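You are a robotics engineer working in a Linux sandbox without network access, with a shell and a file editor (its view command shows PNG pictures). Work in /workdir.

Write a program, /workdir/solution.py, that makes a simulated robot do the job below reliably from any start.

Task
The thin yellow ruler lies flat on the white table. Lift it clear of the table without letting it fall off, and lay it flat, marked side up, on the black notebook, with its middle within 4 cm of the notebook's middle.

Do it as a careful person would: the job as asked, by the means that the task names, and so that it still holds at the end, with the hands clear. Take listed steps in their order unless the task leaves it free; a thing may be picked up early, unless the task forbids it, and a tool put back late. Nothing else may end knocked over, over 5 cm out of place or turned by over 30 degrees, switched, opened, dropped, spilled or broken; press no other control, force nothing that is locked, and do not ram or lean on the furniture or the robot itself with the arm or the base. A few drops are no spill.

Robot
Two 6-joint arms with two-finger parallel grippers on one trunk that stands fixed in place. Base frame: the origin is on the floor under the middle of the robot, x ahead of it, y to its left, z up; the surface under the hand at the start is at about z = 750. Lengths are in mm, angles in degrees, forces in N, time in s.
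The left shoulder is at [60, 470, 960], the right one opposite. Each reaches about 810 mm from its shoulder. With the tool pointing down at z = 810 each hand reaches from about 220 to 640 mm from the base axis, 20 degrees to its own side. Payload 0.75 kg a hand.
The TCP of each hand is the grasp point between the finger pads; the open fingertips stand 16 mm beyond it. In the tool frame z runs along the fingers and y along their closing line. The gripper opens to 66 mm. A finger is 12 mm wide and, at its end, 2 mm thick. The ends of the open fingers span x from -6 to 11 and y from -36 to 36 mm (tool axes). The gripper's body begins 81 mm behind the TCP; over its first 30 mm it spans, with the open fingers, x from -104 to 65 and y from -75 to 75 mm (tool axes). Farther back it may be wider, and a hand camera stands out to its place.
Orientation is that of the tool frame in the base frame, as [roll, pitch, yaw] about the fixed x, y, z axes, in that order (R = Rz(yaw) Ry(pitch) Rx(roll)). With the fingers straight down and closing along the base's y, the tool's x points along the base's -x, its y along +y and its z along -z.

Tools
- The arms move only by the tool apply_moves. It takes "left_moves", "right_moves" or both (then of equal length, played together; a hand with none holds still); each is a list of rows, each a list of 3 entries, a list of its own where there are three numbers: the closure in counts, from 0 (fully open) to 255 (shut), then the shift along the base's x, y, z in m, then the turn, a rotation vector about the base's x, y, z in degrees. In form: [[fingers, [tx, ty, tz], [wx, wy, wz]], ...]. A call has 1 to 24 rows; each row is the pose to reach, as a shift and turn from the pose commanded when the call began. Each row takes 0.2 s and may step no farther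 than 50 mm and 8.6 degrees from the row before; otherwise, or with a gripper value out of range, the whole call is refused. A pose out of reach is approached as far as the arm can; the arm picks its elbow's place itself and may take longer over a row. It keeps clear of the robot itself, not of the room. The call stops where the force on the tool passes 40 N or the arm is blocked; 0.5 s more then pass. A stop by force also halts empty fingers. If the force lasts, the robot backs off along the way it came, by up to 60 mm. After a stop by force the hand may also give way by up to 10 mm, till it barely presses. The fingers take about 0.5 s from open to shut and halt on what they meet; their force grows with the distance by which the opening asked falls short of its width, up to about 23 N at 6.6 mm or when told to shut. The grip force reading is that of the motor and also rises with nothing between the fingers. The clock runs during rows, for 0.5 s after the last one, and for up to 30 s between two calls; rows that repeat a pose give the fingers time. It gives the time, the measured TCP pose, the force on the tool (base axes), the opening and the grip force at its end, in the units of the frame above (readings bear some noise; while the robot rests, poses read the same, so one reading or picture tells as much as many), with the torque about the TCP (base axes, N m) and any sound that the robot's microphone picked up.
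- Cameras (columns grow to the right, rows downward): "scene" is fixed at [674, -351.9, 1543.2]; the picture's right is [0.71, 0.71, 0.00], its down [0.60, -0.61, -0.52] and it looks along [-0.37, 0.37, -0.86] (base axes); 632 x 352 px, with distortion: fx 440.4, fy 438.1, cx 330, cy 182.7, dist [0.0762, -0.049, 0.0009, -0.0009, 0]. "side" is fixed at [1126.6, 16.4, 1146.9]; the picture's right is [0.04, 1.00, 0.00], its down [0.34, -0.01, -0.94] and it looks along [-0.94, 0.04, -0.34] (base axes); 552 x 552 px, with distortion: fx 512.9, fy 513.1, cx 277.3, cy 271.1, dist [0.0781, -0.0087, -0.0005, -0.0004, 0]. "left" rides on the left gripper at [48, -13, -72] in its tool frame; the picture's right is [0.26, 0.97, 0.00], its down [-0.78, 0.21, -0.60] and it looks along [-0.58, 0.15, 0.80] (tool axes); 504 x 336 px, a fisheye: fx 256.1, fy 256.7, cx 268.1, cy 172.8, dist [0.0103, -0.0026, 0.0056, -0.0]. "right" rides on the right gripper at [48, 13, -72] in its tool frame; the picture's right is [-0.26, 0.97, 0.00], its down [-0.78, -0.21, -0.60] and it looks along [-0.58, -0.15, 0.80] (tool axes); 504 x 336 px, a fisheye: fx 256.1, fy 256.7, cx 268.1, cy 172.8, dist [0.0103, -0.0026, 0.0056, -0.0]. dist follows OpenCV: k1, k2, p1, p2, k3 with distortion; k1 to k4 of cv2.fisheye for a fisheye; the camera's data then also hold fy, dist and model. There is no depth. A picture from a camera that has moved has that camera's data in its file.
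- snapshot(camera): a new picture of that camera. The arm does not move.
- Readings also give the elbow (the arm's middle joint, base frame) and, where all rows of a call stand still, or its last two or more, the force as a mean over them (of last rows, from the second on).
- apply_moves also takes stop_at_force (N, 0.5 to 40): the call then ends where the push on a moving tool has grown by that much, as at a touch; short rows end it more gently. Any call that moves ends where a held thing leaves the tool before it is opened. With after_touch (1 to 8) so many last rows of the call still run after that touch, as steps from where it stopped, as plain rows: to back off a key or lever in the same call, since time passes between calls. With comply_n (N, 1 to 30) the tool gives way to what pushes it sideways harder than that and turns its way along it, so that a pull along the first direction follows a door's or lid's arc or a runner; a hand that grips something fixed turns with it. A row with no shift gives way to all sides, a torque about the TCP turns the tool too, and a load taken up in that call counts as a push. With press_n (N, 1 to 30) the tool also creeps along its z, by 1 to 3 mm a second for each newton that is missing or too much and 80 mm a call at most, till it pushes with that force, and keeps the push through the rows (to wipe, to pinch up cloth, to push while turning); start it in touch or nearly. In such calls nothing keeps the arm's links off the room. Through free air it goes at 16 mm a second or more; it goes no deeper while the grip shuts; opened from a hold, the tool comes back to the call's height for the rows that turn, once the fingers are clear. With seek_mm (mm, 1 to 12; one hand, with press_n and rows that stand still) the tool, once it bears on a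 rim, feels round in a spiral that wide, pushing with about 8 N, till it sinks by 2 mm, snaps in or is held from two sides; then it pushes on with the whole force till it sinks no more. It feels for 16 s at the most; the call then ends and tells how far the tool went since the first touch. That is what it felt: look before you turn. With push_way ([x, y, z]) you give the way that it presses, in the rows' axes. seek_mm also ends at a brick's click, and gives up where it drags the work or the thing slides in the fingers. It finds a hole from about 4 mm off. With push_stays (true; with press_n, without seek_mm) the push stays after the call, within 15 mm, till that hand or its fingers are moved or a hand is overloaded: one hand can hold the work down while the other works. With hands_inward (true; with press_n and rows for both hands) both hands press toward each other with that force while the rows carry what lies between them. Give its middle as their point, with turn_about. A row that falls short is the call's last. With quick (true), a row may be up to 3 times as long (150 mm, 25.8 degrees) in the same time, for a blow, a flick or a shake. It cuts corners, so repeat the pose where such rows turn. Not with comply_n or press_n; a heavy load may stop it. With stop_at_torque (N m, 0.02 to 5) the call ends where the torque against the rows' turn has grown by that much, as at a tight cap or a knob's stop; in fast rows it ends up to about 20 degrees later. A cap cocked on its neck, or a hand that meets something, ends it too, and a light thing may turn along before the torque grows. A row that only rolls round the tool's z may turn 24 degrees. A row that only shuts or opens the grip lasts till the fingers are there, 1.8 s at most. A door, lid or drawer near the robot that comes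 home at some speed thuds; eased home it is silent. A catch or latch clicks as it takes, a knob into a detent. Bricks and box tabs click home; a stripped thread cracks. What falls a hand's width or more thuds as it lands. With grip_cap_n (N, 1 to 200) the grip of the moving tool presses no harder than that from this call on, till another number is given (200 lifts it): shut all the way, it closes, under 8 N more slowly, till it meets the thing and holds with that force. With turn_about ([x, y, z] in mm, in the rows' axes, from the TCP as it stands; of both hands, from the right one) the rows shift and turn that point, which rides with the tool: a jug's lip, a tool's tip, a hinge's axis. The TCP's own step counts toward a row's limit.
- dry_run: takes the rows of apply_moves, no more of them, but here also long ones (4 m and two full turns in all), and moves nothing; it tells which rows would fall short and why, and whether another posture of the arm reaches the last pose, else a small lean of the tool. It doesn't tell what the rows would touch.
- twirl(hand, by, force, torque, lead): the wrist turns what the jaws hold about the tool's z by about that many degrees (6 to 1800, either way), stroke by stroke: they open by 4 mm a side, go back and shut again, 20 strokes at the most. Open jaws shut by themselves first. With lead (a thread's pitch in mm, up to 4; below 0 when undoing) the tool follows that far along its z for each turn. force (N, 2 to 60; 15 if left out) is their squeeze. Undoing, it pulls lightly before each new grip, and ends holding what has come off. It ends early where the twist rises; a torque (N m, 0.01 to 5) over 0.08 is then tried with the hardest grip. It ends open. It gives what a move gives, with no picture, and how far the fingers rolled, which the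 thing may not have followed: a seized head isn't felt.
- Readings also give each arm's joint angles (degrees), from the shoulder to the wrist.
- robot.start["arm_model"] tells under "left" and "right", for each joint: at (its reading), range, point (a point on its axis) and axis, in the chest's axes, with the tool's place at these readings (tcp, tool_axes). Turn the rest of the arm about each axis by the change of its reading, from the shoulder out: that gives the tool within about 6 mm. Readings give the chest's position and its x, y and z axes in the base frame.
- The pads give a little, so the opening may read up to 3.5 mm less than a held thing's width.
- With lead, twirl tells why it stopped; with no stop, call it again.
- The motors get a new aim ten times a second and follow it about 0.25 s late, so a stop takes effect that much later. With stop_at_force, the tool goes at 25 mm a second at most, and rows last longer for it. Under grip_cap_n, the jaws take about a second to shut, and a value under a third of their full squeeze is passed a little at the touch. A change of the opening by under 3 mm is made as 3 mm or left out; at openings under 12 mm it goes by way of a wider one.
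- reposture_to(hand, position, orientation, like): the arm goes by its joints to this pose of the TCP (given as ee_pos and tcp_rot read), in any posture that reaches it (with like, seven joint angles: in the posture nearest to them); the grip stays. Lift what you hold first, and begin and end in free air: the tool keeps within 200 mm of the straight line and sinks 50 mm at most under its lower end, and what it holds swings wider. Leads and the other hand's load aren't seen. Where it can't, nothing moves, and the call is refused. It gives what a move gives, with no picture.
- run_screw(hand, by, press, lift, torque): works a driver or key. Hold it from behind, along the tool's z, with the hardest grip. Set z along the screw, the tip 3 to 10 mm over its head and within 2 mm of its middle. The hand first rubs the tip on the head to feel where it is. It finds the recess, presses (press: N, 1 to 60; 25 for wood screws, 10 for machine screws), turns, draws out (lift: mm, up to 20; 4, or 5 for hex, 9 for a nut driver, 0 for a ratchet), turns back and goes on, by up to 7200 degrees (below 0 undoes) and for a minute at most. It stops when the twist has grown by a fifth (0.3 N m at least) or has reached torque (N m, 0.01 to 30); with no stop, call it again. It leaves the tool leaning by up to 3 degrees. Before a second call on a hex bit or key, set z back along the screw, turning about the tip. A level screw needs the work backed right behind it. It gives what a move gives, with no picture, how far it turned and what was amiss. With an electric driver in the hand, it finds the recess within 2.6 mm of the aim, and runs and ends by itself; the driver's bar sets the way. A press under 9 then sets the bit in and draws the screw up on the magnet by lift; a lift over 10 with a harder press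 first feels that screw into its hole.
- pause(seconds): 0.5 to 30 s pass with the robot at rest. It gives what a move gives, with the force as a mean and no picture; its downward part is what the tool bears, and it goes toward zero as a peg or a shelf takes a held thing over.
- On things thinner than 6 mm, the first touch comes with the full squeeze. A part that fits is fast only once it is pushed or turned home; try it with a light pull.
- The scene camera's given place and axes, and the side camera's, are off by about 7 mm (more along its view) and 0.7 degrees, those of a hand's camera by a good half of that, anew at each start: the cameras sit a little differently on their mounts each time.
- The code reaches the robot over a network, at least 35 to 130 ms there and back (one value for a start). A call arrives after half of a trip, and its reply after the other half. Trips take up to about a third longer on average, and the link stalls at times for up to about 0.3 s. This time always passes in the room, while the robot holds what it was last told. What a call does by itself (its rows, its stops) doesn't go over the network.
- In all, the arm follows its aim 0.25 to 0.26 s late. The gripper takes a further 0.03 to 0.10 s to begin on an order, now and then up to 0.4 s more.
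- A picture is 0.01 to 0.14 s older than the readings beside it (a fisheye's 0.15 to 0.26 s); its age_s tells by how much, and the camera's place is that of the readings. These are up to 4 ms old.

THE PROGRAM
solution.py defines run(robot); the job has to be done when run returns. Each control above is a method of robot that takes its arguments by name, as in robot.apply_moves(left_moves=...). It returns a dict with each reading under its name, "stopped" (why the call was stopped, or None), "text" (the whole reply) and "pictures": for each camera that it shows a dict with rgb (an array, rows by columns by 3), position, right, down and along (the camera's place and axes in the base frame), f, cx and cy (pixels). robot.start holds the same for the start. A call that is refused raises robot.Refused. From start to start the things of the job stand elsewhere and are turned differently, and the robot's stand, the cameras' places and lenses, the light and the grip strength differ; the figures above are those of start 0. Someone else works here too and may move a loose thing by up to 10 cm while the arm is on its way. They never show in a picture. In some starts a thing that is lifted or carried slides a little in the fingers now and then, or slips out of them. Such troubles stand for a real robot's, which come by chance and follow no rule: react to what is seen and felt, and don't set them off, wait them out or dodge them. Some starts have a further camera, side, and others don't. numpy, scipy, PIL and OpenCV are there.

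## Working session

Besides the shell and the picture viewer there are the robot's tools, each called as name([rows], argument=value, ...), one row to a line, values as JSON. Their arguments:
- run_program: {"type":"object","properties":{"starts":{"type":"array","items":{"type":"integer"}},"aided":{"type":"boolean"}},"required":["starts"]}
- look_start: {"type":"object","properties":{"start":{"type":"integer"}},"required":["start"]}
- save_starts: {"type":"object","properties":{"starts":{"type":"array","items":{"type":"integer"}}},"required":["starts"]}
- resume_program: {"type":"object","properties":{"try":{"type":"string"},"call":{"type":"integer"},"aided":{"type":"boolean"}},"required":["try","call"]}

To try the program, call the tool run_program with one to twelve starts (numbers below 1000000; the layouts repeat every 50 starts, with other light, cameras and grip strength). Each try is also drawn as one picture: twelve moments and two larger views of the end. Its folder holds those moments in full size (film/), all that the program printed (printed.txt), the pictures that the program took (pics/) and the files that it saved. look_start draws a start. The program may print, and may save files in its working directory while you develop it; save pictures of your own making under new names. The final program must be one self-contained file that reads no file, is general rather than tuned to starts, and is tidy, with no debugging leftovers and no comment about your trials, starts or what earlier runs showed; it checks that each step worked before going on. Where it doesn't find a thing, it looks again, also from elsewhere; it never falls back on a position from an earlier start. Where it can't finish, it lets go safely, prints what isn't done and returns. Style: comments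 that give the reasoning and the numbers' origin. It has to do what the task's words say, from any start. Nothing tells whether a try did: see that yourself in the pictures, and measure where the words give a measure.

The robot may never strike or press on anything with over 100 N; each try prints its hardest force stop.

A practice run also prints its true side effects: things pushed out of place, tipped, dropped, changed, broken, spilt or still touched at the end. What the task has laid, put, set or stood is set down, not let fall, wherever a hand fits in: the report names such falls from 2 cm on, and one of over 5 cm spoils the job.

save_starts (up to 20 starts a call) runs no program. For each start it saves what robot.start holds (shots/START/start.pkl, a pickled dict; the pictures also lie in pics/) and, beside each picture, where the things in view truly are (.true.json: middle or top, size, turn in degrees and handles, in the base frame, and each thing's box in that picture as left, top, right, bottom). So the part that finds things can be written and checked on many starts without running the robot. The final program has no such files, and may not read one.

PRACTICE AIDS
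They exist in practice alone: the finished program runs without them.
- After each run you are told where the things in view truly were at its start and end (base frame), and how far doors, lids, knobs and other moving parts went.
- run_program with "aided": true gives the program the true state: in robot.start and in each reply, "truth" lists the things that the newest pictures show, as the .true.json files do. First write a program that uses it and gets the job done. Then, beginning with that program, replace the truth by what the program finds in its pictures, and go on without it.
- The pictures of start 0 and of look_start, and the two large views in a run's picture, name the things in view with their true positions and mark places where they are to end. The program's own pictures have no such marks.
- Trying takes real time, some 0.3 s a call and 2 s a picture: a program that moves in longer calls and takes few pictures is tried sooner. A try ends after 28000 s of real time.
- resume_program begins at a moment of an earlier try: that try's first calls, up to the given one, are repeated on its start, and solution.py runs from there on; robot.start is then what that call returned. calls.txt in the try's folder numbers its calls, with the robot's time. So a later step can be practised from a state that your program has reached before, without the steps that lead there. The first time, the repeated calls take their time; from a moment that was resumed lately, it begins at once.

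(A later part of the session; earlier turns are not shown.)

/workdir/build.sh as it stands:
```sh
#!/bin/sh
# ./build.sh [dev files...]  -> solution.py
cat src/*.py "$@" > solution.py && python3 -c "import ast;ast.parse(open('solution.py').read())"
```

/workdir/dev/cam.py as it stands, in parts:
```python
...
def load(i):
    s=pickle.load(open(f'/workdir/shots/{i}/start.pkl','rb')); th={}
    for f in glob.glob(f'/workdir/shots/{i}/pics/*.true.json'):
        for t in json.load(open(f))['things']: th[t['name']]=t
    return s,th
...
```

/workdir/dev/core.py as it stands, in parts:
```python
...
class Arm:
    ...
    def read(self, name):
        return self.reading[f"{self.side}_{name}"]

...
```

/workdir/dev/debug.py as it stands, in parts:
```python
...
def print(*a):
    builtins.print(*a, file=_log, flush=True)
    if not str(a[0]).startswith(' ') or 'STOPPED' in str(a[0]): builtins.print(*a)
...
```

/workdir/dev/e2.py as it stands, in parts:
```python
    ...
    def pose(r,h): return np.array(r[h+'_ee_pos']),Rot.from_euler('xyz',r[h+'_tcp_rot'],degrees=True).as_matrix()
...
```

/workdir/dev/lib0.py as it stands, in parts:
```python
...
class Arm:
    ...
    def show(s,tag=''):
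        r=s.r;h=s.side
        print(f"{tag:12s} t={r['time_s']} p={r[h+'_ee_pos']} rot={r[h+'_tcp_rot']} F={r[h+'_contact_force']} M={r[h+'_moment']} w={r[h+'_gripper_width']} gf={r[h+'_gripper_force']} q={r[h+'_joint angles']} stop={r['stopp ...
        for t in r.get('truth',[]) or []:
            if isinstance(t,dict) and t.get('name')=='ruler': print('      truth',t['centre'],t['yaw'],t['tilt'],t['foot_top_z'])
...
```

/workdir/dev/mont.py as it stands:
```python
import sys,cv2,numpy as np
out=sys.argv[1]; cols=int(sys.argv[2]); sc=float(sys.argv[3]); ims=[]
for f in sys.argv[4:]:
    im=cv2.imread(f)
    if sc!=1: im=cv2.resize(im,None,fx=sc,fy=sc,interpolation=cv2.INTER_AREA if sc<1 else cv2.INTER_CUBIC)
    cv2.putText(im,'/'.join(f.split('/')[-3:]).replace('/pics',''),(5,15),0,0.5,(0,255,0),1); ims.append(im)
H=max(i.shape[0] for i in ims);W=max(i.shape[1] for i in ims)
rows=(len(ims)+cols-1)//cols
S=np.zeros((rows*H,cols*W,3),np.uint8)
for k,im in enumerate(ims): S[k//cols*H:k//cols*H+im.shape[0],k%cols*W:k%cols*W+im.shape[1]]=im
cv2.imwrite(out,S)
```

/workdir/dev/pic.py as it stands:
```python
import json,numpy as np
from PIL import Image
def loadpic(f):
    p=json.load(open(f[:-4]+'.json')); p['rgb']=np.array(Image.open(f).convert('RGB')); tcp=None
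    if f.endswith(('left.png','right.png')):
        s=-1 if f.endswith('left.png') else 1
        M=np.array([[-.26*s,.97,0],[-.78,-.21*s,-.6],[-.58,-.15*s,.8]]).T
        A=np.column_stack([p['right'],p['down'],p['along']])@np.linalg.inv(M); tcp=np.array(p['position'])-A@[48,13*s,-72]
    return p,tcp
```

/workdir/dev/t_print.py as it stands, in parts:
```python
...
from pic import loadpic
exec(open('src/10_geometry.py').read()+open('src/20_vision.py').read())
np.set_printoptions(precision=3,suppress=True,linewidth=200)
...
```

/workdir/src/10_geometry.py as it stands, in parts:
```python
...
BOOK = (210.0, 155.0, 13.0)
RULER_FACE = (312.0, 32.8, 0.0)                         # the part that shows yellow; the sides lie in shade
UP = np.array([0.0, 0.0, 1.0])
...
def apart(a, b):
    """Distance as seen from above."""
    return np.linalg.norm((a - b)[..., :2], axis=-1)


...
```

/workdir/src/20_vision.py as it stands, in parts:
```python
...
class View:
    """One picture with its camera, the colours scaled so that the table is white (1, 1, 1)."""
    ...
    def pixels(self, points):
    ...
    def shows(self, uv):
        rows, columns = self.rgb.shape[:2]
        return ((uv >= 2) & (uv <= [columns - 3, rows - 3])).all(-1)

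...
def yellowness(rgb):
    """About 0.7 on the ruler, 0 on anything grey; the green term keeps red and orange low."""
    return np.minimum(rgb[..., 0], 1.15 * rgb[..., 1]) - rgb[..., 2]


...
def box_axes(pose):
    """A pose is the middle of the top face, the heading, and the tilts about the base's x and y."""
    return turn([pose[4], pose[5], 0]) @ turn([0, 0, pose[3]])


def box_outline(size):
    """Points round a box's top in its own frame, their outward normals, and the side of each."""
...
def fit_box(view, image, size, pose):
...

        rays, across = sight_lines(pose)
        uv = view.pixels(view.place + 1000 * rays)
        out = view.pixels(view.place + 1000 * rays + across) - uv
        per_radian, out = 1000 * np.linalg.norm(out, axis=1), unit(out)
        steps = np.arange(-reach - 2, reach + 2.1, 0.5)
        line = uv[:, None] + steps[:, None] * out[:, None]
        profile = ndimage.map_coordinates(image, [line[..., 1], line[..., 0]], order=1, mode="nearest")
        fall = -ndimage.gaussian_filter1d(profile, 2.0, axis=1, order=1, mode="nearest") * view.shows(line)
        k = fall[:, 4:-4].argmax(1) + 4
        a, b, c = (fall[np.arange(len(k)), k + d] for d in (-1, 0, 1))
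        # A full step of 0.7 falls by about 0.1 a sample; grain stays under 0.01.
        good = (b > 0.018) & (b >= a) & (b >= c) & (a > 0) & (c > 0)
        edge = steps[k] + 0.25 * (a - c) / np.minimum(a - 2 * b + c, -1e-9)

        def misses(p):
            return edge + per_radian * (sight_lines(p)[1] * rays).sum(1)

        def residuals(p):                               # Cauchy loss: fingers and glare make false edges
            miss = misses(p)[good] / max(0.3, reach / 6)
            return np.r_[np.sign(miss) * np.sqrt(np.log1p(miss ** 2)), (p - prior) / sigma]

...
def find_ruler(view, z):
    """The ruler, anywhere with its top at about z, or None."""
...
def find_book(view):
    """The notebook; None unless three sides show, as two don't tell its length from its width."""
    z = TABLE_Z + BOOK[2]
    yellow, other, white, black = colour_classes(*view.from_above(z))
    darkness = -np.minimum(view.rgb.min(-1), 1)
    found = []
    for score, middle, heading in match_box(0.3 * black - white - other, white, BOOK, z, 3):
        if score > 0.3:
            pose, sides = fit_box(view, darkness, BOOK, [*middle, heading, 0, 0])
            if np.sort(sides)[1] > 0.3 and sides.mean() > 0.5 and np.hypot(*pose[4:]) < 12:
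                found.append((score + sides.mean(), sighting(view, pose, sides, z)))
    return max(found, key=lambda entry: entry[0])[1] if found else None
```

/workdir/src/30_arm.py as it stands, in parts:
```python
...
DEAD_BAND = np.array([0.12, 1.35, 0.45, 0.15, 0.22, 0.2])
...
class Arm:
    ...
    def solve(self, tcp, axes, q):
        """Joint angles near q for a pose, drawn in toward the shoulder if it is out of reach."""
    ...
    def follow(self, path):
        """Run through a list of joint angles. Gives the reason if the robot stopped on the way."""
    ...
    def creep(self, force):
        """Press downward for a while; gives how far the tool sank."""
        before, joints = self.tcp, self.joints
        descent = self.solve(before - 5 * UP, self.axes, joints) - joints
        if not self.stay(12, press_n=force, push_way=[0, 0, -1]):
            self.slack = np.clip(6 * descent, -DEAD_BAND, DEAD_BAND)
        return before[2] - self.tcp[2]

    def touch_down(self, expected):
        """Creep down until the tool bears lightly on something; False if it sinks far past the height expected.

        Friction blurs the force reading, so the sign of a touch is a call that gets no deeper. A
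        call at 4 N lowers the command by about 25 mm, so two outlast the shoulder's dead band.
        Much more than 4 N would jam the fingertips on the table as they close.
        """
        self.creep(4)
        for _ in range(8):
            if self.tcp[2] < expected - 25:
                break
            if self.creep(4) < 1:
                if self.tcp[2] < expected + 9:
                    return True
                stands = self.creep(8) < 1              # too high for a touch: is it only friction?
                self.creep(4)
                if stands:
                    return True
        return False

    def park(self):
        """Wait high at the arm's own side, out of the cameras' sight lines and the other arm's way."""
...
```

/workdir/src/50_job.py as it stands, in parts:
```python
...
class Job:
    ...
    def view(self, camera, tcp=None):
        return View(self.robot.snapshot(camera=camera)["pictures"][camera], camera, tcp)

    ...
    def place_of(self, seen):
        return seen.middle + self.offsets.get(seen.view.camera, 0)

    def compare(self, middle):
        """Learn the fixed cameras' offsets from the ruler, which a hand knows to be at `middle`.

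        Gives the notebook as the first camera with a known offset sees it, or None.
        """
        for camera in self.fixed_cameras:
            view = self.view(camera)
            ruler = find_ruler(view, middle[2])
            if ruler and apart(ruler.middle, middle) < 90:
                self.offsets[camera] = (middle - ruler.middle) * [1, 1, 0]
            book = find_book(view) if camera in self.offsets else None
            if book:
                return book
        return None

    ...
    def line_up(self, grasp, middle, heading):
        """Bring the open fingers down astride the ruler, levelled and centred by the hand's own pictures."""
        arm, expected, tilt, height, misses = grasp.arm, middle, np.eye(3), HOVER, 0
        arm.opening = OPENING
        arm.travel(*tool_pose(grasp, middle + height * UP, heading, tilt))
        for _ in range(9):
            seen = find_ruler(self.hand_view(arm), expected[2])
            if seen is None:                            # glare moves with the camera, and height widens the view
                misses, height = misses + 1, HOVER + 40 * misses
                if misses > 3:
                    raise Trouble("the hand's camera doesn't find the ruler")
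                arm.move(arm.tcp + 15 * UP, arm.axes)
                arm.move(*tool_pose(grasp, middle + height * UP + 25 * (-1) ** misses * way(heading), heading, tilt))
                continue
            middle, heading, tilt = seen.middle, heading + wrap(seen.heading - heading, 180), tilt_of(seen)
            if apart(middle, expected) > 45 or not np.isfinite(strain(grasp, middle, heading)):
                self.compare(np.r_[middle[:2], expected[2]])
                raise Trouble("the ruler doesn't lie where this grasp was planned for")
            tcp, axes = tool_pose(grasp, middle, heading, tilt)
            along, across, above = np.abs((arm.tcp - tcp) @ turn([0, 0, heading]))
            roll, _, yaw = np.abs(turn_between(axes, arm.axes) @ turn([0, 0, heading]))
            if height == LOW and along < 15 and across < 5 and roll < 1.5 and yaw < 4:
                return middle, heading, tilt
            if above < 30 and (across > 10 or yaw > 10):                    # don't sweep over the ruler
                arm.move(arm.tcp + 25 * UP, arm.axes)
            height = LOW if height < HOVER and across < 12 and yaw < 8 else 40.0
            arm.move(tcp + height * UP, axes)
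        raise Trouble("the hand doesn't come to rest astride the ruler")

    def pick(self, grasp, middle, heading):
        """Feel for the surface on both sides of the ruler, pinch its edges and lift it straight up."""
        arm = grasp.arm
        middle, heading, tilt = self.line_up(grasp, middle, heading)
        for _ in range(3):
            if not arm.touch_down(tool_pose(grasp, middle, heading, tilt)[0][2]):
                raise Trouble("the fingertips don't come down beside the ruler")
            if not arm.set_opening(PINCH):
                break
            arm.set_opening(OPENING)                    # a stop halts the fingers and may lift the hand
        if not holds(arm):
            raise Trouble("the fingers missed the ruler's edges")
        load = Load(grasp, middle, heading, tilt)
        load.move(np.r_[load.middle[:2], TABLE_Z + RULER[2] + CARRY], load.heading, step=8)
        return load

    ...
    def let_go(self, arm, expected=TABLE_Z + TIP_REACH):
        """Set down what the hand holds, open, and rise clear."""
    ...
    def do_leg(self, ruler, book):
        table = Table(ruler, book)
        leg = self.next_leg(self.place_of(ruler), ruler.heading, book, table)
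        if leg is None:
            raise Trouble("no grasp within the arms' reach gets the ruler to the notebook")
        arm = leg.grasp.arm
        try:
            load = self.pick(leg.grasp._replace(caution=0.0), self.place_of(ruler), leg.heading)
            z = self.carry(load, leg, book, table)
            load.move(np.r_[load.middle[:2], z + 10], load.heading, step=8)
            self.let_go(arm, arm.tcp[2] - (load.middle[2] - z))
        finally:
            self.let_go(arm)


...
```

```bash
cd /workdir
for s in 2035 2036 4038; do echo == $s; grep -E "book |touch|opening|INJECT|STOP|Trouble|plan" runs/016_start$s/log.txt | sed -E 's/tilt.*\[T n/ T/; s/ +/ /g' | cut -c1-110; done
```

```text
== 2035
 book scene [ 442.3 -101.2 763. ] h44.1 T [429.0, -114.0, 756.0] y134.0 t0 z[750.0, 763.0]]
 plan left lean 0 short 0 h 65 -> [380. 60. 752.6] 50.0 stop
 book scene [ 442.3 -101.2 763. ] h44.1 T [429.0, -114.0, 756.0] y134.0 t0 z[750.0, 763.0]]
 opening 62.0 -> 61.9 z 799.8 F [-0.2, 0.3, -9.5] t 16.5
Trouble: the ruler doesn't lie where this grasp was planned for
 book scene [ 442.3 -101.2 763. ] h44.1 T [429.0, -114.0, 756.0] y134.0 t0 z[750.0, 763.0]]
 plan left lean 0 short 0 h 65 -> [369.6 56.1 752.6] 50.0 stop
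 touch True [772.4 767.1 767. ] expected 761.8 drift 9.2 F [-0.2, 0.2, 12.4]
 STOPPED stopped in row 1 (left hand): the force on the tool passed its limit at 55 N (the readings [440.8 357
 opening 24.0 -> 41.4 z 766.6 F [2.3, 0.8, 0.2] t 40.7
 opening 62.0 -> 62.6 z 766.5 F [-2.0, 2.2, -1.2] t 42.1
 touch True [766.5 766.1 766.1] expected 761.8 drift 0.8 F [-4.7, 2.8, 10.5]
 opening 24.0 -> 33.1 z 766.0 F [-4.9, 1.6, 11.9] t 49.5
 book scene [ 442.3 -101.2 763. ] h44.1 T [429.0, -114.0, 756.0] y134.0 t0 z[750.0, 763.0]]
 plan left lean 0 short 0 h 61 -> [373.3 53.6 752.6] 50.0 stop
 book scene [ 442.2 -101.2 763. ] h44.2 T [429.0, -114.0, 756.0] y134.0 t0 z[750.0, 763.0]]
 touch True [779. 764.8 764.8] expected 770.2 drift 0.9 F [-0.2, -0.6, 9.2]
 opening 46.0 -> 45.7 z 765.0 F [-4.2, 7.3, 7.6] t 69.6
 book scene [ 442.3 -101.2 763. ] h44.1 T [429.0, -114.0, 756.0] y134.0 t0 z[750.0, 763.0]]
 plan right lean 20 short 0 h 52 -> [ 437.2 -106.4 763. ] 40.0 final
 touch True [782.5 771. 771. ] expected 767.9 drift 0.7 F [-1.6, -4.4, 10.6]
 opening 24.0 -> 32.8 z 770.6 F [-4.1, -3.9, 8.8] t 95.4
 book scene [ 442.3 -101.2 763. ] h44.1 T [429.0, -114.0, 756.0] y134.0 t0 z[750.0, 763.0]]
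 plan right lean 20 short 0 h 52 -> [ 418.8 -109.5 763. ] 40.0 final
 INJECT drop at [366. 32.3 790. ] 50.4579150329667
 opening 45 -> 45.0 z 808.7 F [11.1, 21.2, -6.4] t 101.4
 opening 24.0 -> 23.8 z 809.5 F [11.5, 20.5, -5.6] t 102.8
 opening 46.0 -> 46.1 z 809.7 F [5.6, 9.6, -6.8] t 104.1
Trouble: injected slip
 book scene [ 442.3 -101.2 763. ] h44.1 T [429.0, -114.0, 756.0] y134.0 t0 z[750.0, 763.0]]
 plan right lean 10 short 0 h 51 -> [ 418.7 -109.5 763. ] 40.0 final
 touch True [779.3 768.6 768.5] expected 767.7 drift 0.5 F [-4.1, -7.7, 9.2]
 opening 24.0 -> 32.8 z 768.8 F [5.8, 9.5, 10.2] t 126.6
 book scene [ 442.3 -101.3 763. ] h44.1 T [429.0, -114.0, 756.0] y134.0 t0 z[750.0, 763.0]]
 plan right lean 10 short 0 h 50 -> [ 417.8 -112.6 763. ] 40.0 final
 book scene [ 442.2 -101.3 763. ] h44.1 T [429.0, -114.0, 756.0] y134.0 t0 z[750.0, 763.0]]
 touch True [792.4 781.3 781.2] expected 781.4 drift 2.5 F [-1.7, -0.5, 9.0]
 opening 46.0 -> 46.1 z 781.7 F [5.7, 5.9, 0.1] t 144.6
 book scene [ 442.3 -101.4 763. ] h44.1 T [429.0, -114.0, 756.0] y134.0 t0 z[750.0, 763.0]]
== 2036
 book scene [ 533.9 -155.2 763. ] h46.9 T [527.0, -146.0, 756.0] y137.0 t0 z[750.0, 763.0]]
 plan left lean 10 short 0 h -101 -> [440. 40. 752.6] -110.0 stop
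 touch True [782.4 770.8 770.9] expected 767.6 drift 1.3 F [-3.6, 0.9, 10.0]
 opening 24.0 -> 32.9 z 770.7 F [1.4, -0.2, 8.7] t 22.3
 book scene [ 533.9 -155.2 763. ] h46.9 T [527.0, -146.0, 756.0] y137.0 t0 z[750.0, 763.0]]
 plan left lean 10 short 0 h -99 -> [427.4 43.8 752.6] -110.0 stop
 book scene [ 533.8 -155.1 763. ] h46.9 T [527.0, -146.0, 756.0] y137.0 t0 z[750.0, 763.0]]
 touch True [775. 772.3 772.3] expected 770.3 drift 1.2 F [-0.1, 1.0, 10.1]
 opening 46.0 -> 44.7 z 772.7 F [-11.3, 10.4, 12.0] t 38.9
 book scene [ 533.9 -155.1 763. ] h46.9 T [527.0, -146.0, 756.0] y137.0 t0 z[750.0, 763.0]]
 plan right lean 20 short 25 h 70 -> [ 520.7 -133.4 763. ] 50.0 final
 touch True [786.3 766.3 766.3] expected 768.2 drift 0.4 F [0.0, 1.8, 11.4]
 opening 24.0 -> 32.9 z 765.9 F [6.0, 4.5, 9.6] t 63.6
 book scene [ 533.9 -155.2 763. ] h46.9 T [527.0, -146.0, 756.0] y137.0 t0 z[750.0, 763.0]]
 plan right lean 20 short 25 h 73 -> [ 516.9 -141.1 763. ] 50.0 final
 INJECT drop at [466.7 -43.3 791.9] 61.71919909730798
 opening 45 -> 44.8 z 805.1 F [15.3, 15.4, -6.4] t 70.9
 opening 24.0 -> 23.8 z 805.6 F [15.0, 14.0, -5.7] t 72.4
 opening 46.0 -> 45.8 z 805.9 F [16.1, 15.2, -6.7] t 73.8
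Trouble: injected slip
 book scene [ 534. -155.4 763. ] h47.0 T [527.0, -146.0, 756.0] y137.0 t0 z[750.0, 763.0]]
 plan right lean 10 short 0 h 49 -> [ 517. -141.3 763. ] 50.0 final
 touch True [784.4 766.8 766.8] expected 768.9 drift 0.7 F [-0.6, -1.5, 10.0]
 opening 24.0 -> 32.9 z 766.3 F [-4.4, -0.6, 8.9] t 95.4
 book scene [ 565.8 -139.8 763. ] h46.9 T [559.0, -131.0, 756.0] y137.0 t0 z[750.0, 763.0]]
 plan right lean 10 short 0 h 56 -> [ 549.2 -131.2 763. ] 50.0 final
 book scene [ 565.7 -139.9 763. ] h46.9 T [559.0, -131.0, 756.0] y137.0 t0 z[750.0, 763.0]]
 touch True [788. 778.9 778.9] expected 777.7 drift 1.7 F [-16.9, -12.4, 10.4]
 opening 46.0 -> 45.6 z 779.1 F [-8.6, -5.1, 9.7] t 111.7
 book scene [ 567. -140.8 763. ] h47.1 T [561.0, -132.0, 756.0] y137.0 t0 z[750.0, 763.0]]
== 4038
 book scene [ 545.3 -170.1 763. ] h5.5 T [558.0, -186.0, 756.0] y95.0 t0 z[750.0, 763.0]]
 plan left lean 10 short 0 h -86 -> [360. 0. 752.6] -100.0 stop
 touch True [784.4 772. 767.6 767.6] expected 771.5 drift 8.3 F [-0.7, 1.3, 8.4]
 opening 24.0 -> 32.9 z 767.3 F [-2.7, 2.8, 9.6] t 27.9
 book scene [ 545.3 -170. 763. ] h5.5 T [558.0, -186.0, 756.0] y95.0 t0 z[750.0, 763.0]]
 plan left lean 10 short 0 h -82 -> [370.1 1.7 752.6] -100.0 stop
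 book scene [ 545.3 -170. 763. ] h5.5 T [558.0, -186.0, 756.0] y95.0 t0 z[750.0, 763.0]]
 touch True [771.9 766.8 766.8] expected 762.9 drift 6.1 F [-8.2, 12.2, 8.9]
 opening 46.0 -> 46.0 z 767.4 F [5.9, -5.8, 9.9] t 46.9
 book scene [ 545.3 -170.1 763. ] h5.6 T [558.0, -186.0, 756.0] y95.0 t0 z[750.0, 763.0]]
 plan right lean 10 short 0 h 75 -> [ 555.5 -187.9 763. ] 10.0 final
 touch True [780.8 768.8 765.9 765.9] expected 768.8 drift 9.8 F [2.8, 2.7, 10.1]
 opening 24.0 -> 33.1 z 765.4 F [0.6, 5.5, 8.1] t 78.7
 book scene [ 545.4 -170. 763. ] h5.5 T [558.0, -186.0, 756.0] y95.0 t0 z[750.0, 763.0]]
 plan right lean 10 short 0 h 81 -> [ 560. -181.4 763. ] 10.0 final
 book scene None [T n [558.0, -186.0, 756.0] y95.0 t0 z[750.0, 763.0]]
 book side [ 553.9 -200.2 763. ] h1.8 T [558.0, -186.0, 756.0] y95.0 t0 z[750.0, 763.0]]
 plan right lean 10 short 0 h 10 -> [ 558.5 -209. 763. ] 0.0 final
 book scene [ 545.9 -169.1 763. ] h4.8 T [558.0, -186.0, 756.0] y95.0 t0 z[750.0, 763.0]]
 plan right lean 10 short 0 h -0 -> [ 559.2 -176.3 763. ] 10.0 final
 book scene None [T n [558.0, -186.0, 756.0] y95.0 t0 z[750.0, 763.0]]
 book side [ 554. -199.3 763. ] h1.6 T [558.0, -186.0, 756.0] y95.0 t0 z[750.0, 763.0]]
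 plan right lean 10 short 0 h 10 -> [ 559.7 -208.1 763. ] 0.0 final
 book scene [ 545.9 -168.8 763. ] h4.7 T [558.0, -186.0, 756.0] y95.0 t0 z[750.0, 763.0]]
 plan right lean 10 short 0 h 0 -> [ 559.3 -175.9 763. ] 10.0 final
 book scene None [T n [558.0, -186.0, 756.0] y95.0 t0 z[750.0, 763.0]]
 book side [ 554. -199.4 763. ] h1.6 T [558.0, -186.0, 756.0] y95.0 t0 z[750.0, 763.0]]
 INJECT misplace [-40.8 24.4 0. ]
 touch True [785.2 780.8 780.8] expected 776.8 drift 1.7 F [-1.1, -1.3, 10.2]
 opening 46.0 -> 45.6 z 781.0 F [-1.6, -2.3, 9.3] t 112.8
 book scene [ 545.4 -167. 763. ] h4.7 T [558.0, -183.0, 756.0] y95.0 t0 z[750.0, 763.0]]
 plan right lean 10 short 0 h 4 -> [ 559.2 -174.6 763. ] 10.0 final
 touch True [794.5 780.7 780.7] expected 784.4 drift 6.2 F [-8.2, -4.6, 9.4]
 opening 24.0 -> 32.9 z 780.5 F [3.1, 1.3, 8.5] t 136.3
 book scene [ 548.2 -155.6 763. ] h3.0 T [560.0, -171.0, 756.0] y93.0 t0 z[750.0, 763.0]]
 plan right lean 10 short 0 h 9 -> [ 554.9 -163.6 763. ] 10.0 final
 book scene [ 546.9 -153.5 763. ] h2.8 T [560.0, -171.0, 756.0] y93.0 t0 z[750.0, 763.0]]
 touch True [785.4 780.7 780.7] expected 776.3 drift 1.3 F [-0.6, -0.8, 9.1]
 opening 46.0 -> 45.8 z 781.0 F [-12.9, -9.5, 6.3] t 149.9
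 book scene [ 547.5 -157.7 763. ] h3.4 T [560.0, -172.0, 756.0] y93.0 t0 z[750.0, 763.0]]
```

```bash
cd /workdir; grep -E "ruler s|book |carried" runs/016_start4038/log.txt | sed -n 22,44p | sed -E 's/ +/ /g; s/ t0 z.*//' | cut -c1-130; python3 - <<'E'
import pickle,numpy as np
for s,side,rng in(('2035','left',None),('4038','left',None)):
    st,mv=pickle.load(open(f'runs/016_start{s}/moves.pkl','rb'))
    i=[i for i,(k,x) in enumerate(mv) if 'press_n' in k][0]
    print(s)
    for k,x in mv[i-3:i+5]:
        print(len(k[side+'_moves']),k.get('press_n'),x[side+'_ee_pos'],x[side+'_tcp_rot'],x[side+'_joint angles'],x[side+'_contact_force'],x[side+'_gripper_width'])
E
grep "ruler left" runs/016_start2035/log.txt | sed -E 's/ +/ /g' | cut -c1-150
```

```text
 book side [ 553.9 -200.2 763. ] h1.8 tilt[3.4 1.7] [8 7 9 6] [T n [558.0, -186.0, 756.0] y95.0
 carried [ 561.6 -206.9 789.8] h-0 miss [3. 2.1 1.2] w 32.9
 ruler scene [ 548.3 -199.7 789.8] h173.9 tilt[ 0.6 -0.3] [7 9 7 6] [T r [560.0, -209.0, 784.0] y175.0 t1 z[780.0, 787.0]]
 book scene [ 545.9 -169.1 763. ] h4.8 tilt[-8.1 0.7] [7 3 4 8] [T n [558.0, -186.0, 756.0] y95.0
 carried [ 557.7 -179.4 787.5] h10 miss [-1.5 -3.1 -1.1] w 32.9
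 ruler scene [ 543.6 -172. 787.5] h3.8 tilt[ 0.9 -0.4] [9 9 8 7] [T r [556.0, -181.0, 782.0] y-175.0
 book scene None [T n [558.0, -186.0, 756.0] y95.0
 ruler side [ 552.1 -170.7 787.5] h8.5 tilt[-2.8 -1.2] [9 9 9 9] [T r [556.0, -181.0, 782.0] y-175.0
 book side [ 554. -199.3 763. ] h1.6 tilt[3.6 1.8] [8 7 9 7] [T n [558.0, -186.0, 756.0] y95.0
 carried [ 560. -206.2 791.2] h0 miss [0.3 1.9 2.6] w 32.9
 ruler scene [ 546.7 -199.1 791.2] h174.5 tilt[ 0.7 -0.5] [7 9 7 6] [T r [559.0, -208.0, 785.0] y175.0 t1 z[782.0, 789.0]]
 book scene [ 545.9 -168.8 763. ] h4.7 tilt[-8.1 1. ] [7 3 4 7] [T n [558.0, -186.0, 756.0] y95.0
 carried [ 558.2 -178.5 787.2] h10 miss [-1.1 -2.6 -1.4] w 32.9
 ruler scene [ 544.5 -170.9 787.2] h4.3 tilt[ 1.1 -0.4] [9 9 8 8] [T r [557.0, -180.0, 782.0] y-175.0
 book scene None [T n [558.0, -186.0, 756.0] y95.0
 ruler side [ 552.5 -170. 787.2] h8.5 tilt[-2.8 -1.5] [9 9 9 9] [T r [557.0, -180.0, 782.0] y-175.0
 book side [ 554. -199.4 763. ] h1.6 tilt[3.6 1.8] [8 6 9 7] [T n [558.0, -186.0, 756.0] y95.0
 carried [ 520.7 -153.2 791. ] h10 miss [3.2 1. 3.8] w 32.9
 carried [ 515.3 -153.8 774. ] h10 miss [-2.1 0.3 -1.6] w 32.9
 ruler scene [ 499.4 -136.8 752.6] h4.0 tilt[ 0.9 -0.1] [9 9 9 9] [T r [516.0, -153.0, 764.0] y-175.0
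 book scene [ 545.4 -167. 763. ] h4.7 tilt[-7.8 1.1] [7 7 9 5] [T n [558.0, -183.0, 756.0] y95.0
 carried [ 512.2 -150.7 787.8] h9 miss [-0.4 0.4 -0.8] w 32.9
 ruler scene [ 505.5 -142.7 787.8] h3.2 tilt[ 1. -1.2] [9 9 8 8] [T r [519.0, -153.0, 783.0] y-175.0 t1 z[780.0, 786.0]]
2035
4 None [437.7, 356.5, 797.2] [178.6, 1.5, -117.5] [17.6, 25.4, 0.0, 108.7, -2.3, 47.1, 81.6] [3.4, -0.6, 5.7] 61.9
3 None [437.4, 356.8, 769.9] [178.7, 1.9, -118.3] [17.7, 29.0, 0.0, 109.3, -3.0, 42.7, 81.6] [4.2, -0.9, 5.8] 61.9
2 None [439.5, 355.9, 772.4] [178.9, 1.8, -118.3] [17.7, 28.8, 0.0, 108.9, -2.8, 43.1, 81.4] [0.9, 0.2, -10.2] 61.9
12 4 [448.1, 352.5, 767.1] [-178.5, 2.1, -118.3] [17.7, 29.6, 0.0, 108.8, -2.7, 39.8, 81.4] [-4.0, 1.5, 10.9] 62.3
12 4 [448.1, 352.6, 767.0] [-178.5, 2.1, -118.3] [17.7, 29.6, 0.0, 108.8, -2.7, 39.7, 81.4] [-0.2, 0.2, 12.4] 62.3
3 None [440.8, 357.6, 766.6] [179.9, 1.6, -117.9] [17.3, 29.4, 0.0, 109.5, -2.4, 40.9, 81.1] [2.3, 0.8, 0.2] 41.4
3 None [439.4, 357.7, 766.5] [179.4, 2.0, -118.5] [17.5, 29.4, 0.0, 109.5, -3.1, 41.3, 81.4] [-2.0, 2.2, -1.2] 62.6
12 4 [440.1, 357.7, 766.1] [179.6, 2.1, -118.5] [17.5, 29.4, 0.0, 109.5, -3.2, 41.1, 81.4] [-4.3, 1.3, 12.1] 63.0
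4038
2 None [376.1, 160.5, 810.6] [178.5, 9.2, 97.9] [42.3, 26.3, 0.0, 104.3, 7.0, 41.7, -44.6] [3.5, -1.3, -7.8] 61.9
3 None [371.1, 163.3, 779.6] [179.4, 9.2, 97.4] [42.1, 29.8, 0.0, 105.8, 9.1, 37.4, -47.4] [1.6, -2.2, 5.7] 61.9
2 None [373.4, 161.6, 784.4] [179.6, 9.6, 97.4] [41.8, 29.5, 0.0, 105.1, 9.6, 38.3, -47.9] [-2.4, 0.9, -9.6] 61.9
12 4 [379.4, 156.4, 772.0] [178.2, 11.3, 97.2] [41.8, 31.4, 0.0, 105.1, 10.7, 34.3, -49.2] [-1.2, 0.0, 6.0] 61.9
12 4 [379.9, 156.2, 767.6] [178.2, 11.4, 97.1] [41.7, 32.0, 0.0, 105.1, 11.1, 33.6, -49.8] [-0.5, 2.4, 15.7] 62.3
12 4 [379.8, 156.3, 767.6] [178.2, 11.4, 97.1] [41.7, 31.9, 0.0, 105.1, 11.1, 33.6, -49.8] [-0.7, 1.3, 8.4] 62.3
3 None [378.0, 155.6, 767.3] [178.5, 11.4, 97.4] [41.9, 31.9, 0.0, 105.2, 11.2, 33.7, -49.5] [-2.7, 2.8, 9.6] 32.9
5 None [381.3, 155.3, 802.6] [177.9, 11.7, 97.3] [41.7, 27.4, 0.0, 104.6, 9.8, 38.2, -47.9] [-1.8, -0.7, -9.0] 32.9
 ruler left [408.4 288.5 749.2] h62.4 tilt[ 2. -0.8] [9 0 6 6] tcp [421.2 294.8 835.5] [T r [410.0, 285.0, 751.0] y-115.0 t0 z[750.0, 753.0]]
 ruler left [443.1 352.4 748.1] h62.2 tilt[ 1.6 -0.9] [9 0 9 8] tcp [407.5 291. 798.9] [T r [442.0, 350.0, 751.0] y-115.0 t0 z[750.0, 753.0]]
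 ruler left [439.4 353.8 748.8] h62.4 tilt[ 1.9 -0.5] [9 0 6 6] tcp [440.2 356.8 837. ] [T r [442.0, 350.0, 751.0] y-115.0 t0 z[750.0, 753.0]]
 ruler left [440. 353.3 747.8] h62.2 tilt[ 1.8 -0.2] [9 0 6 6] tcp [437.7 356.5 797.2] [T r [442.0, 350.0, 751.0] y-115.0 t0 z[750.0, 753.0]]
 ruler left [440.4 353.3 748.4] h62.2 tilt[ 1.5 -0.4] [9 0 6 6] tcp [439.5 355.9 772.4] [T r [442.0, 350.0, 751.0] y-115.0 t0 z[750.0, 753.0]]
```

```bash
cd /workdir; python3 - <<'E'
import pickle,numpy as np,glob
R=[]
for f in glob.glob('runs/01[1256]*/moves.pkl'):
    st,mv=pickle.load(open(f,'rb'))
    for i,(k,x) in enumerate(mv):
        if 'press_n' in k and 'press_n' not in mv[i-1][0]:
            s='left' if 'left_moves' in k else 'right'; j=i
            while 'press_n' in mv[j+1][0]: j+=1
            a,b=mv[i-1][1],mv[j][1]
            R.append([mv[i-1][0][s+'_moves'][-1][1][2]*1000,a[s+'_contact_force'][2],np.hypot(*(np.array(a[s+'_ee_pos'])-b[s+'_ee_pos'])[:2])])
R=np.array(R); 
for n,m in(('last move down',R[:,0]<0),('last move up',R[:,0]>=0)): print(n,m.sum(),np.percentile(R[m,2],[50,90,100]).round(1))
print(R[R[:,2]>3].round(1))
E
P=runs/016_start4038/pics; ls $P | grep -E "s(ide|cene).png" | tr '\n' ' '; python3 dev/mont.py view/a.png 2 1 $(ls $P/*side.png | sed -n 2p) $(ls $P/*scene.png | sed -n 2p)
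```

```text
last move down 131 [0.8 2.4 8.4]
last move up 15 [ 8.3 10.7 10.8]
[[  8.1  -4.7   8.5]
 [ 20.9  -9.    5.7]
 [ 26.3  -9.5  10.6]
 [ -2.   -4.3   8.4]
 [ 22.4  -9.8   9.3]
 [ 33.3  -7.1  10.7]
 [ -6.1   3.2   3.1]
 [ 21.9 -10.2   9.2]
 [ 24.   -9.6   8.3]
 [ 20.7  -3.    6.1]
 [ 22.1  -6.3   9.8]
 [ 15.   -0.8   6.2]
 [  9.3  -8.3  10.8]
 [-18.7   3.6   3.3]]
000_scene.png 000_side.png 004_scene.png 021_scene.png 026_scene.png 038_scene.png 058_scene.png 064_scene.png 065_side.png 067_scene.png 069_scene.png 070_side.png 072_scene.png 074_scene.png 075_side.png 086_scene.png 100_scene.png 102_scene.png 112_scene.png 
```

View /workdir/view/a.png

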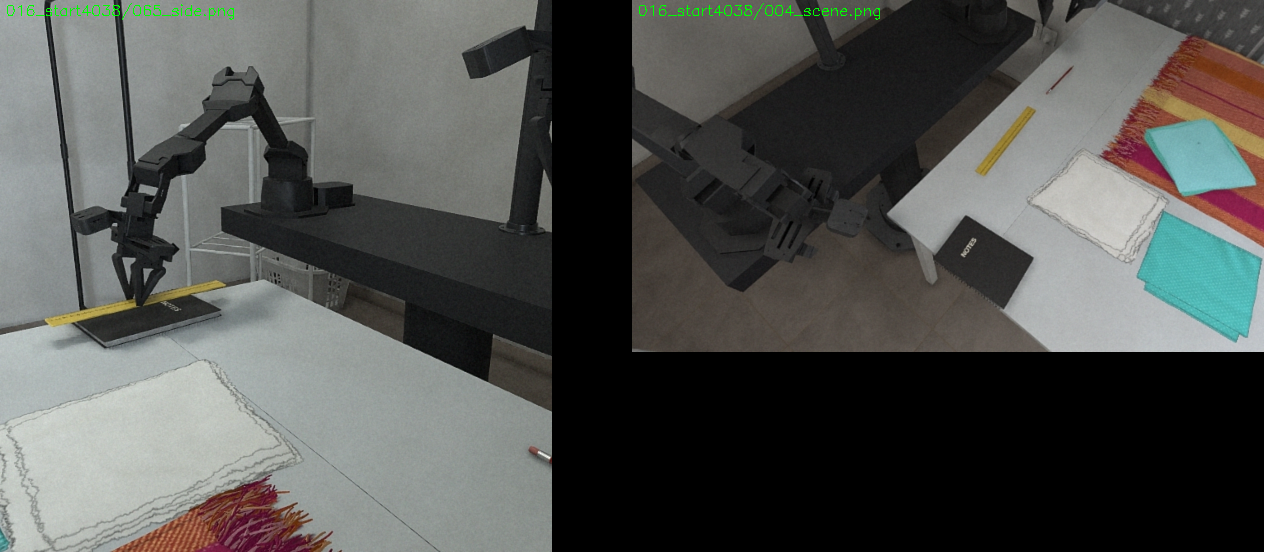

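```bash
cd /workdir; ls runs/016_start4038/pics | grep -c true; cp src/20_vision.py /tmp/v_old.py; python3 - <<'E'
def sub(f,a,b):
    s=open(f).read(); assert s.count(a)==1,(f,a,s.count(a)); open(f,'w').write(s.replace(a,b))
v='src/20_vision.py'
sub(v,'''        fall = -ndimage.gaussian_filter1d(profile, 2.0, axis=1, order=1, mode="nearest") * view.shows(line)
''','''        fall = -ndimage.gaussian_filter1d(profile, 2.0, axis=1, order=1, mode="nearest", truncate=2.5)
        fall = np.nan_to_num(fall) * view.shows(line)
''')
sub(v,'''        def residuals(p):                               # Cauchy loss: fingers and glare make false edges
''','''        def residuals(p):
            """Fingers, shadows and glare make false edges: far misses count little, unlikely poses much."""
''')
sub(v,"(p - prior) / sigma]","np.sinh(np.clip((p - prior) / sigma, -9, 9))]")
sub(v,"    darkness = -np.minimum(view.rgb.min(-1), 1)\n","    # The ruler may cover a side, and its own edges must not stand in for it.\n    darkness = np.where(yellowness(view.rgb) > 0.2, np.nan, -np.minimum(view.rgb.min(-1), 1))\n")
sub(v," and np.hypot(*pose[4:]) < 12:",":")
a='src/30_arm.py'
sub(a,'''        self.creep(4)
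        for _ in range(8):''','''        # First take up the shoulder's dead band, or the wrist sets off alone and swings the tips aside.
        if self.slack[1] < DEAD_BAND[1] / 2:
            self.follow([self.solve(self.tcp - 4 * UP, self.axes, self.joints)] * 2)
        self.creep(4)
        for _ in range(8):''')
E
cat > dev/t_rel.py <<'E'
import sys,glob,re; sys.path.insert(0,'dev')
from pic import loadpic
import numpy as np, json
from multiprocessing import Pool
def mod(v):
    g={}; exec(open('src/10_geometry.py').read()+open(v).read(),g); return g
Ms=[mod(v) for v in sys.argv[1:]]
def one(f):
    try: th={t['name']:t for t in json.load(open(f[:-4]+'.true.json'))['things']}
    except Exception: return None
    if 'ruler' not in th or 'notebook' not in th: return None
    d=(np.array(th['ruler']['centre'])-th['notebook']['centre'])[:2]
    if np.linalg.norm(d)>110: return None
    p,_=loadpic(f); out=[]
    for M in Ms:
        v=M['View'](p,'x'); r=M['find_ruler'](v,th['ruler']['centre'][2]+1.3); b=M['find_book'](v)
        out.append(np.linalg.norm((r.middle-b.middle)[:2]-d) if r and b else np.nan)
    return f,out
R=[r for r in Pool(2).map(one,sorted(glob.glob('runs/01[05-9]*/pics/*_s*.png'))) if r]
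E_=np.array([r[1] for r in R]); print(len(R),'nan',np.isnan(E_).sum(0)); print(np.nanpercentile(E_,[50,90,100],axis=0).round(1))
for f,o in R:
    if not np.max(o)<6: print(f,np.round(o,1))
E
python3 dev/t_rel.py /tmp/v_old.py src/20_vision.py
```

```text
0
0 nan 0
nan
numpy/lib/_nanfunctions_impl.py:1616: RuntimeWarning: Mean of empty slice
  return np.nanmean(a, axis, out=out, keepdims=keepdims)
```

```bash
cd /workdir; cat > dev/t_rel.py <<'E'
import sys,glob,re; sys.path.insert(0,'dev')
from pic import loadpic
import numpy as np, json
from multiprocessing import Pool
def mod(v):
    g={}; exec(open('src/10_geometry.py').read()+open(v).read(),g); return g
Ms=[mod(v) for v in sys.argv[1:]]; jobs=[]
for d in sorted(glob.glob('runs/0[12][0-9]_*')):
    L=open(d+'/log.txt').read().split('\n') if glob.glob(d+'/log.txt') else []
    idx=[i for i,l in enumerate(L) if re.match(r'  ruler s',l)]; fs=[f for f in sorted(glob.glob(d+'/pics/*_s*.png')) if '/000_' not in f]
    if len(idx)!=len(fs): continue
    for i,f in zip(idx,fs):
        a,b=re.search(r'T r (\[.*?\])',L[i]),re.search(r'T n (\[.*?\])',L[i+1])
        if a and b:
            a,b=np.array(eval(a[1])),np.array(eval(b[1]))
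            if np.linalg.norm((a-b)[:2])<110: jobs.append((f,a,b))
def one(j):
    f,a,c=j; p,_=loadpic(f); out=[]
    for M in Ms:
        v=M['View'](p,'x'); r=M['find_ruler'](v,a[2]+1.3); b=M['find_book'](v)
        out.append(np.linalg.norm((r.middle-b.middle-a+c)[:2]) if r and b else np.nan)
    return f,out
R=Pool(2).map(one,jobs)
E_=np.array([r[1] for r in R]); print(len(R),'nan',np.isnan(E_).sum(0)); print(np.nanpercentile(E_,[50,90,100],axis=0).round(1))
for f,o in R:
    if not np.max(o)<6: print(f,np.round(o,1))
E
python3 dev/t_rel.py /tmp/v_old.py src/20_vision.py; python3 dev/t_det.py scene,side 0 50
```

```text
50 nan [ 5 10]
[[  4.5   3.2]
 [ 14.    7.8]
 [161.9 162.5]]
runs/010_start12/pics/033_scene.png [7.5 7.4]
runs/010_start12/pics/045_scene.png [8.2 8.3]
runs/010_start33/pics/033_scene.png [nan nan]
runs/010_start48/pics/029_scene.png [nan 1.1]
runs/010_start48/pics/030_side.png [22.7  nan]
runs/015_start2034/pics/082_scene.png [14.3 13.4]
runs/015_start2034/pics/092_scene.png [4.5 6.6]
runs/016_start4037/pics/072_scene.png [161.9 162.5]
runs/016_start4037/pics/098_scene.png [6.1 5.7]
runs/016_start4037/pics/100_scene.png [144.6 145.7]
runs/016_start4038/pics/064_scene.png [nan nan]
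runs/016_start4038/pics/065_side.png [14.7  nan]
runs/016_start4038/pics/067_scene.png [6.4 nan]
runs/016_start4038/pics/069_scene.png [nan nan]
runs/016_start4038/pics/070_side.png [13.1  nan]
runs/016_start4038/pics/072_scene.png [ 7. nan]
runs/016_start4038/pics/074_scene.png [nan nan]
runs/016_start4038/pics/075_side.png [13.5  nan]
runs/016_start4038/pics/102_scene.png [6.4 6.2]
runs/016_start5040/pics/024_side.png [3.  7.7]
time 67.45612812042236
scene ruler missed []
  err pct50/90/max [ 9.41 19.27 30.62] yaw [0.35 1.06 1.24] score min/10/50 [0.58 1.   1.  ]
scene notebook missed []
  err pct50/90/max [ 9.16 19.39 31.91] yaw [0.53 1.22 3.31] score min/10/50 [0.67 0.73 0.9 ]
side ruler missed []
  err pct50/90/max [ 9.53 21.24 33.94] yaw [0.58 1.4  2.37] score min/10/50 [0.63 0.97 1.  ]
side notebook missed [1, 22, 42, 48]
  err pct50/90/max [ 7.72 21.47 38.07] yaw [0.47 1.6  3.08] score min/10/50 [0.65 0.79 0.94]
   BAD 0 38 -3 0.95 [0.95 1.   0.91 0.95] [3.01 1.5 ]
```

```bash
cd /workdir
cat > dev/t_show.py <<'E'
import sys; sys.path.insert(0,'dev')
from pic import loadpic
exec(open('src/10_geometry.py').read()+open('src/20_vision.py').read())
np.set_printoptions(precision=1,suppress=True,linewidth=200)
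ims=[]
for f in sys.argv[1:]:
    p,tcp=loadpic(f); v=View(p,'x',tcp); im=cv2.resize(p['rgb'][...,::-1],None,fx=2,fy=2,interpolation=cv2.INTER_CUBIC); b=find_book(v); r=find_ruler(v,785)
    for s,size,c in((b,BOOK,(0,255,0)),(r,RULER_FACE,(0,0,255))):
        if s:
            for u in v.pixels(s.pose[:3]+box_outline(size)[0][::3]@box_axes(s.pose).T): cv2.circle(im,tuple(np.int32(u*2+1)),1,c,-1)
    print(f,b and (b.middle,b.pose[2:],b.sides*10))
    c=np.int32(v.pixels((r or b).middle)*2); x0=np.clip(c[0]-220,0,im.shape[1]-440); y0=np.clip(c[1]-200,0,im.shape[0]-400); ims.append(im[y0:y0+400,x0:x0+440])
while len(ims)%4: ims.append(ims[0]*0)
cv2.imwrite('view/a.png',np.vstack([np.hstack(ims[k:k+4]) for k in range(0,len(ims),4)]))
E
python3 dev/t_show.py runs/016_start4037/pics/072_scene.png runs/016_start4037/pics/100_scene.png runs/015_start2034/pics/082_scene.png runs/016_start4038/pics/067_scene.png;  grep -E "book |plan" runs/016_start4037/log.txt | sed -E 's/ +/ /g' | cut -c1-100 | tail -16
```

```text
runs/016_start4037/pics/072_scene.png (array([ 475.4, -171.2,  763. ]), array([745. , 121.8,  -0.4,   1.6]), array([3. , 7. , 5.6, 4.5]))
runs/016_start4037/pics/100_scene.png (array([ 471.1, -173.6,  763. ]), array([745.7, 120.2,  -0.6,   1.4]), array([2.6, 7. , 6.5, 4.1]))
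runs/015_start2034/pics/082_scene.png (array([ 389.1, -166. ,  763. ]), array([771.9,  10.2,  -0.9,   0.2]), array([7.2, 4.1, 9.8, 5.2]))
runs/016_start4038/pics/067_scene.png None
 book scene [ 475.5 -172.1 763. ] h121.3 tilt[1.8 1.6] [9 9 9 8] [T n [481.0, -166.0, 756.0] y-148.0
 plan left lean 0 short -50 h -81 -> [350.7 14.3 752.6] 50.0 stop
 book scene [ 475.4 -172.2 763. ] h121.4 tilt[1.9 1.7] [9 9 9 9] [T n [481.0, -166.0, 756.0] y-148.0
 book scene [ 475.4 -172.6 763. ] h121.2 tilt[2.7 1.8] [9 9 9 9] [T n [481.0, -166.0, 756.0] y-148.0
 plan right lean 10 short 0 h 48 -> [ 470.3 -168.1 763. ] 120.0 final
 book scene [ 475.5 -172.2 763. ] h121.4 tilt[1.9 1.7] [9 9 9 8] [T n [481.0, -166.0, 756.0] y-148.0
 plan right lean 10 short 0 h 49 -> [ 470.5 -173.2 763. ] 120.0 final
 book scene [ 475.6 -171.8 763. ] h121.4 tilt[1.1 1.3] [2 8 6 7] [T n [481.0, -166.0, 756.0] y-148.0
 plan right lean 10 short 0 h 120 -> [ 485. -178.2 763. ] 120.0 final
 book scene [ 475.4 -171.9 763. ] h121.5 tilt[1.2 1.6] [3 7 5 5] [T n [481.0, -166.0, 756.0] y-148.0
 book scene [ 475.3 -172.6 763. ] h121.2 tilt[2.8 1.9] [9 7 9 9] [T n [481.0, -166.0, 756.0] y-148.0
 plan right lean 0 short 0 h 119 -> [ 484.8 -179. 763. ] 120.0 final
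 book scene [ 470. -175.2 763. ] h120.4 tilt[1.2 3.2] [6 7 3 9] [T n [476.0, -169.0, 756.0] y-150.0 
 plan right lean 0 short 0 h 120 -> [ 481. -186.5 763. ] 120.0 final
 book scene [ 470.7 -175. 763. ] h119.8 tilt[2.1 1.7] [2 7 6 6] [T n [476.0, -169.0, 756.0] y-150.0 
 book scene [ 470.6 -175.2 763. ] h119.5 tilt[3.2 1.5] [7 7 9 9] [T n [476.0, -169.0, 756.0] y-150.0
```

View /workdir/view/a.png

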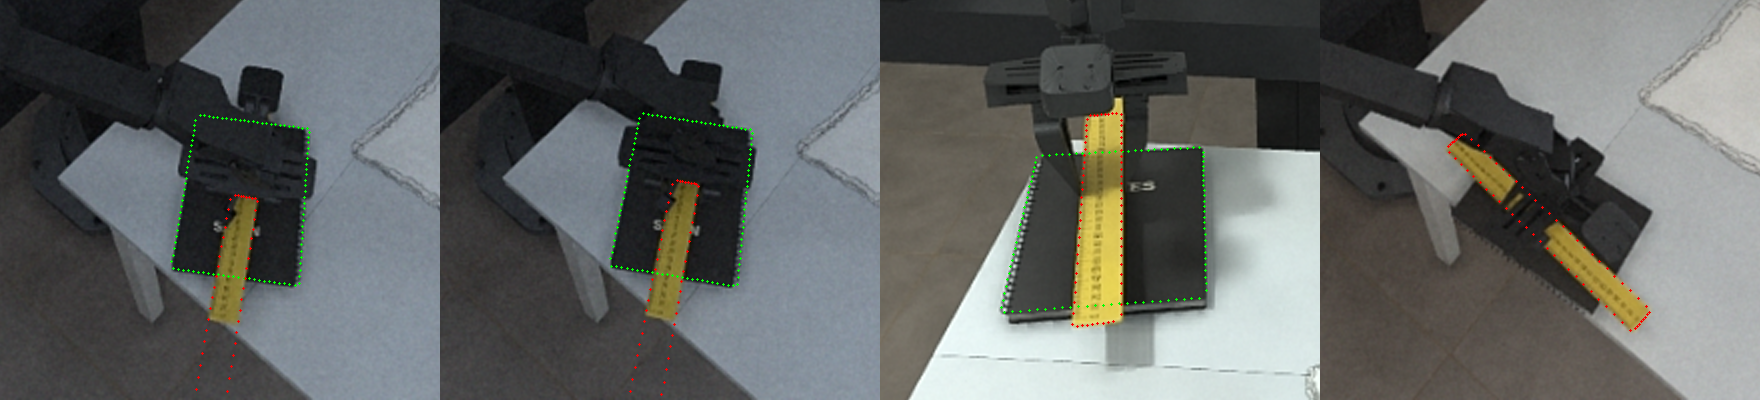

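```bash
cd /workdir; python3 - <<'E'
def sub(f,a,b):
    s=open(f).read(); assert s.count(a)==1,(f,a,s.count(a)); open(f,'w').write(s.replace(a,b))
j='src/50_job.py'
sub(j,'''            if ruler and apart(ruler.middle, middle) < 90:
''','''            # Where the hand hides one end, its outline can pass for that end; so both have to show.
            if ruler and ruler.sides[:2].min() > 0.5 and apart(ruler.middle, middle) < 90:
''')
sub(j,'''                self.compare(np.r_[middle[:2], expected[2]])
''','''                self.let_go(arm)                        # it was moved, or the distant camera is far off
                arm.park()
                self.compare(np.r_[middle[:2], expected[2]])
''')
sub(j,'''    def pick(self, grasp, middle, heading):''','''    def pick(self, grasp, middle, heading, tilt):''')
sub(j,'''        middle, heading, tilt = self.line_up(grasp, middle, heading)
''','')
sub(j,'''        arm = leg.grasp.arm
        try:
            load = self.pick(leg.grasp._replace(caution=0.0), self.place_of(ruler), leg.heading)
''','''        grasp, arm = leg.grasp._replace(caution=0.0), leg.grasp.arm
        try:
            middle, heading, tilt = self.line_up(grasp, self.place_of(ruler), leg.heading)
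            self.offsets[ruler.view.camera] = (middle - ruler.middle) * [1, 1, 0]
            load = self.pick(grasp, middle, heading, tilt)
''')
E
./build.sh dev/debug.py dev/faults.py
```

```text
(no output)
```

run_program(starts=[4037], aided=true)

```text
start 4037: the program ran to its end; ended at 129 s after 75 calls; force stops 0; side effects: none; picture: runs/017_start4037/film.png
truly, at the start (base frame, mm): ruler middle [391.0, 212.0, 751.0], turned -84.0 degrees; notebook middle [481.0, -166.0, 756.0], turned -148.0 degrees
truly, at the end (base frame, mm): ruler middle [482.0, -163.0, 764.0], turned -60.0 degrees; notebook middle [490.0, -160.0, 756.0], turned -147.0 degrees; pencil middle [449.0, 500.0, 754.0], turned 90.0 degrees
Done: the ruler lies on the notebook.
```

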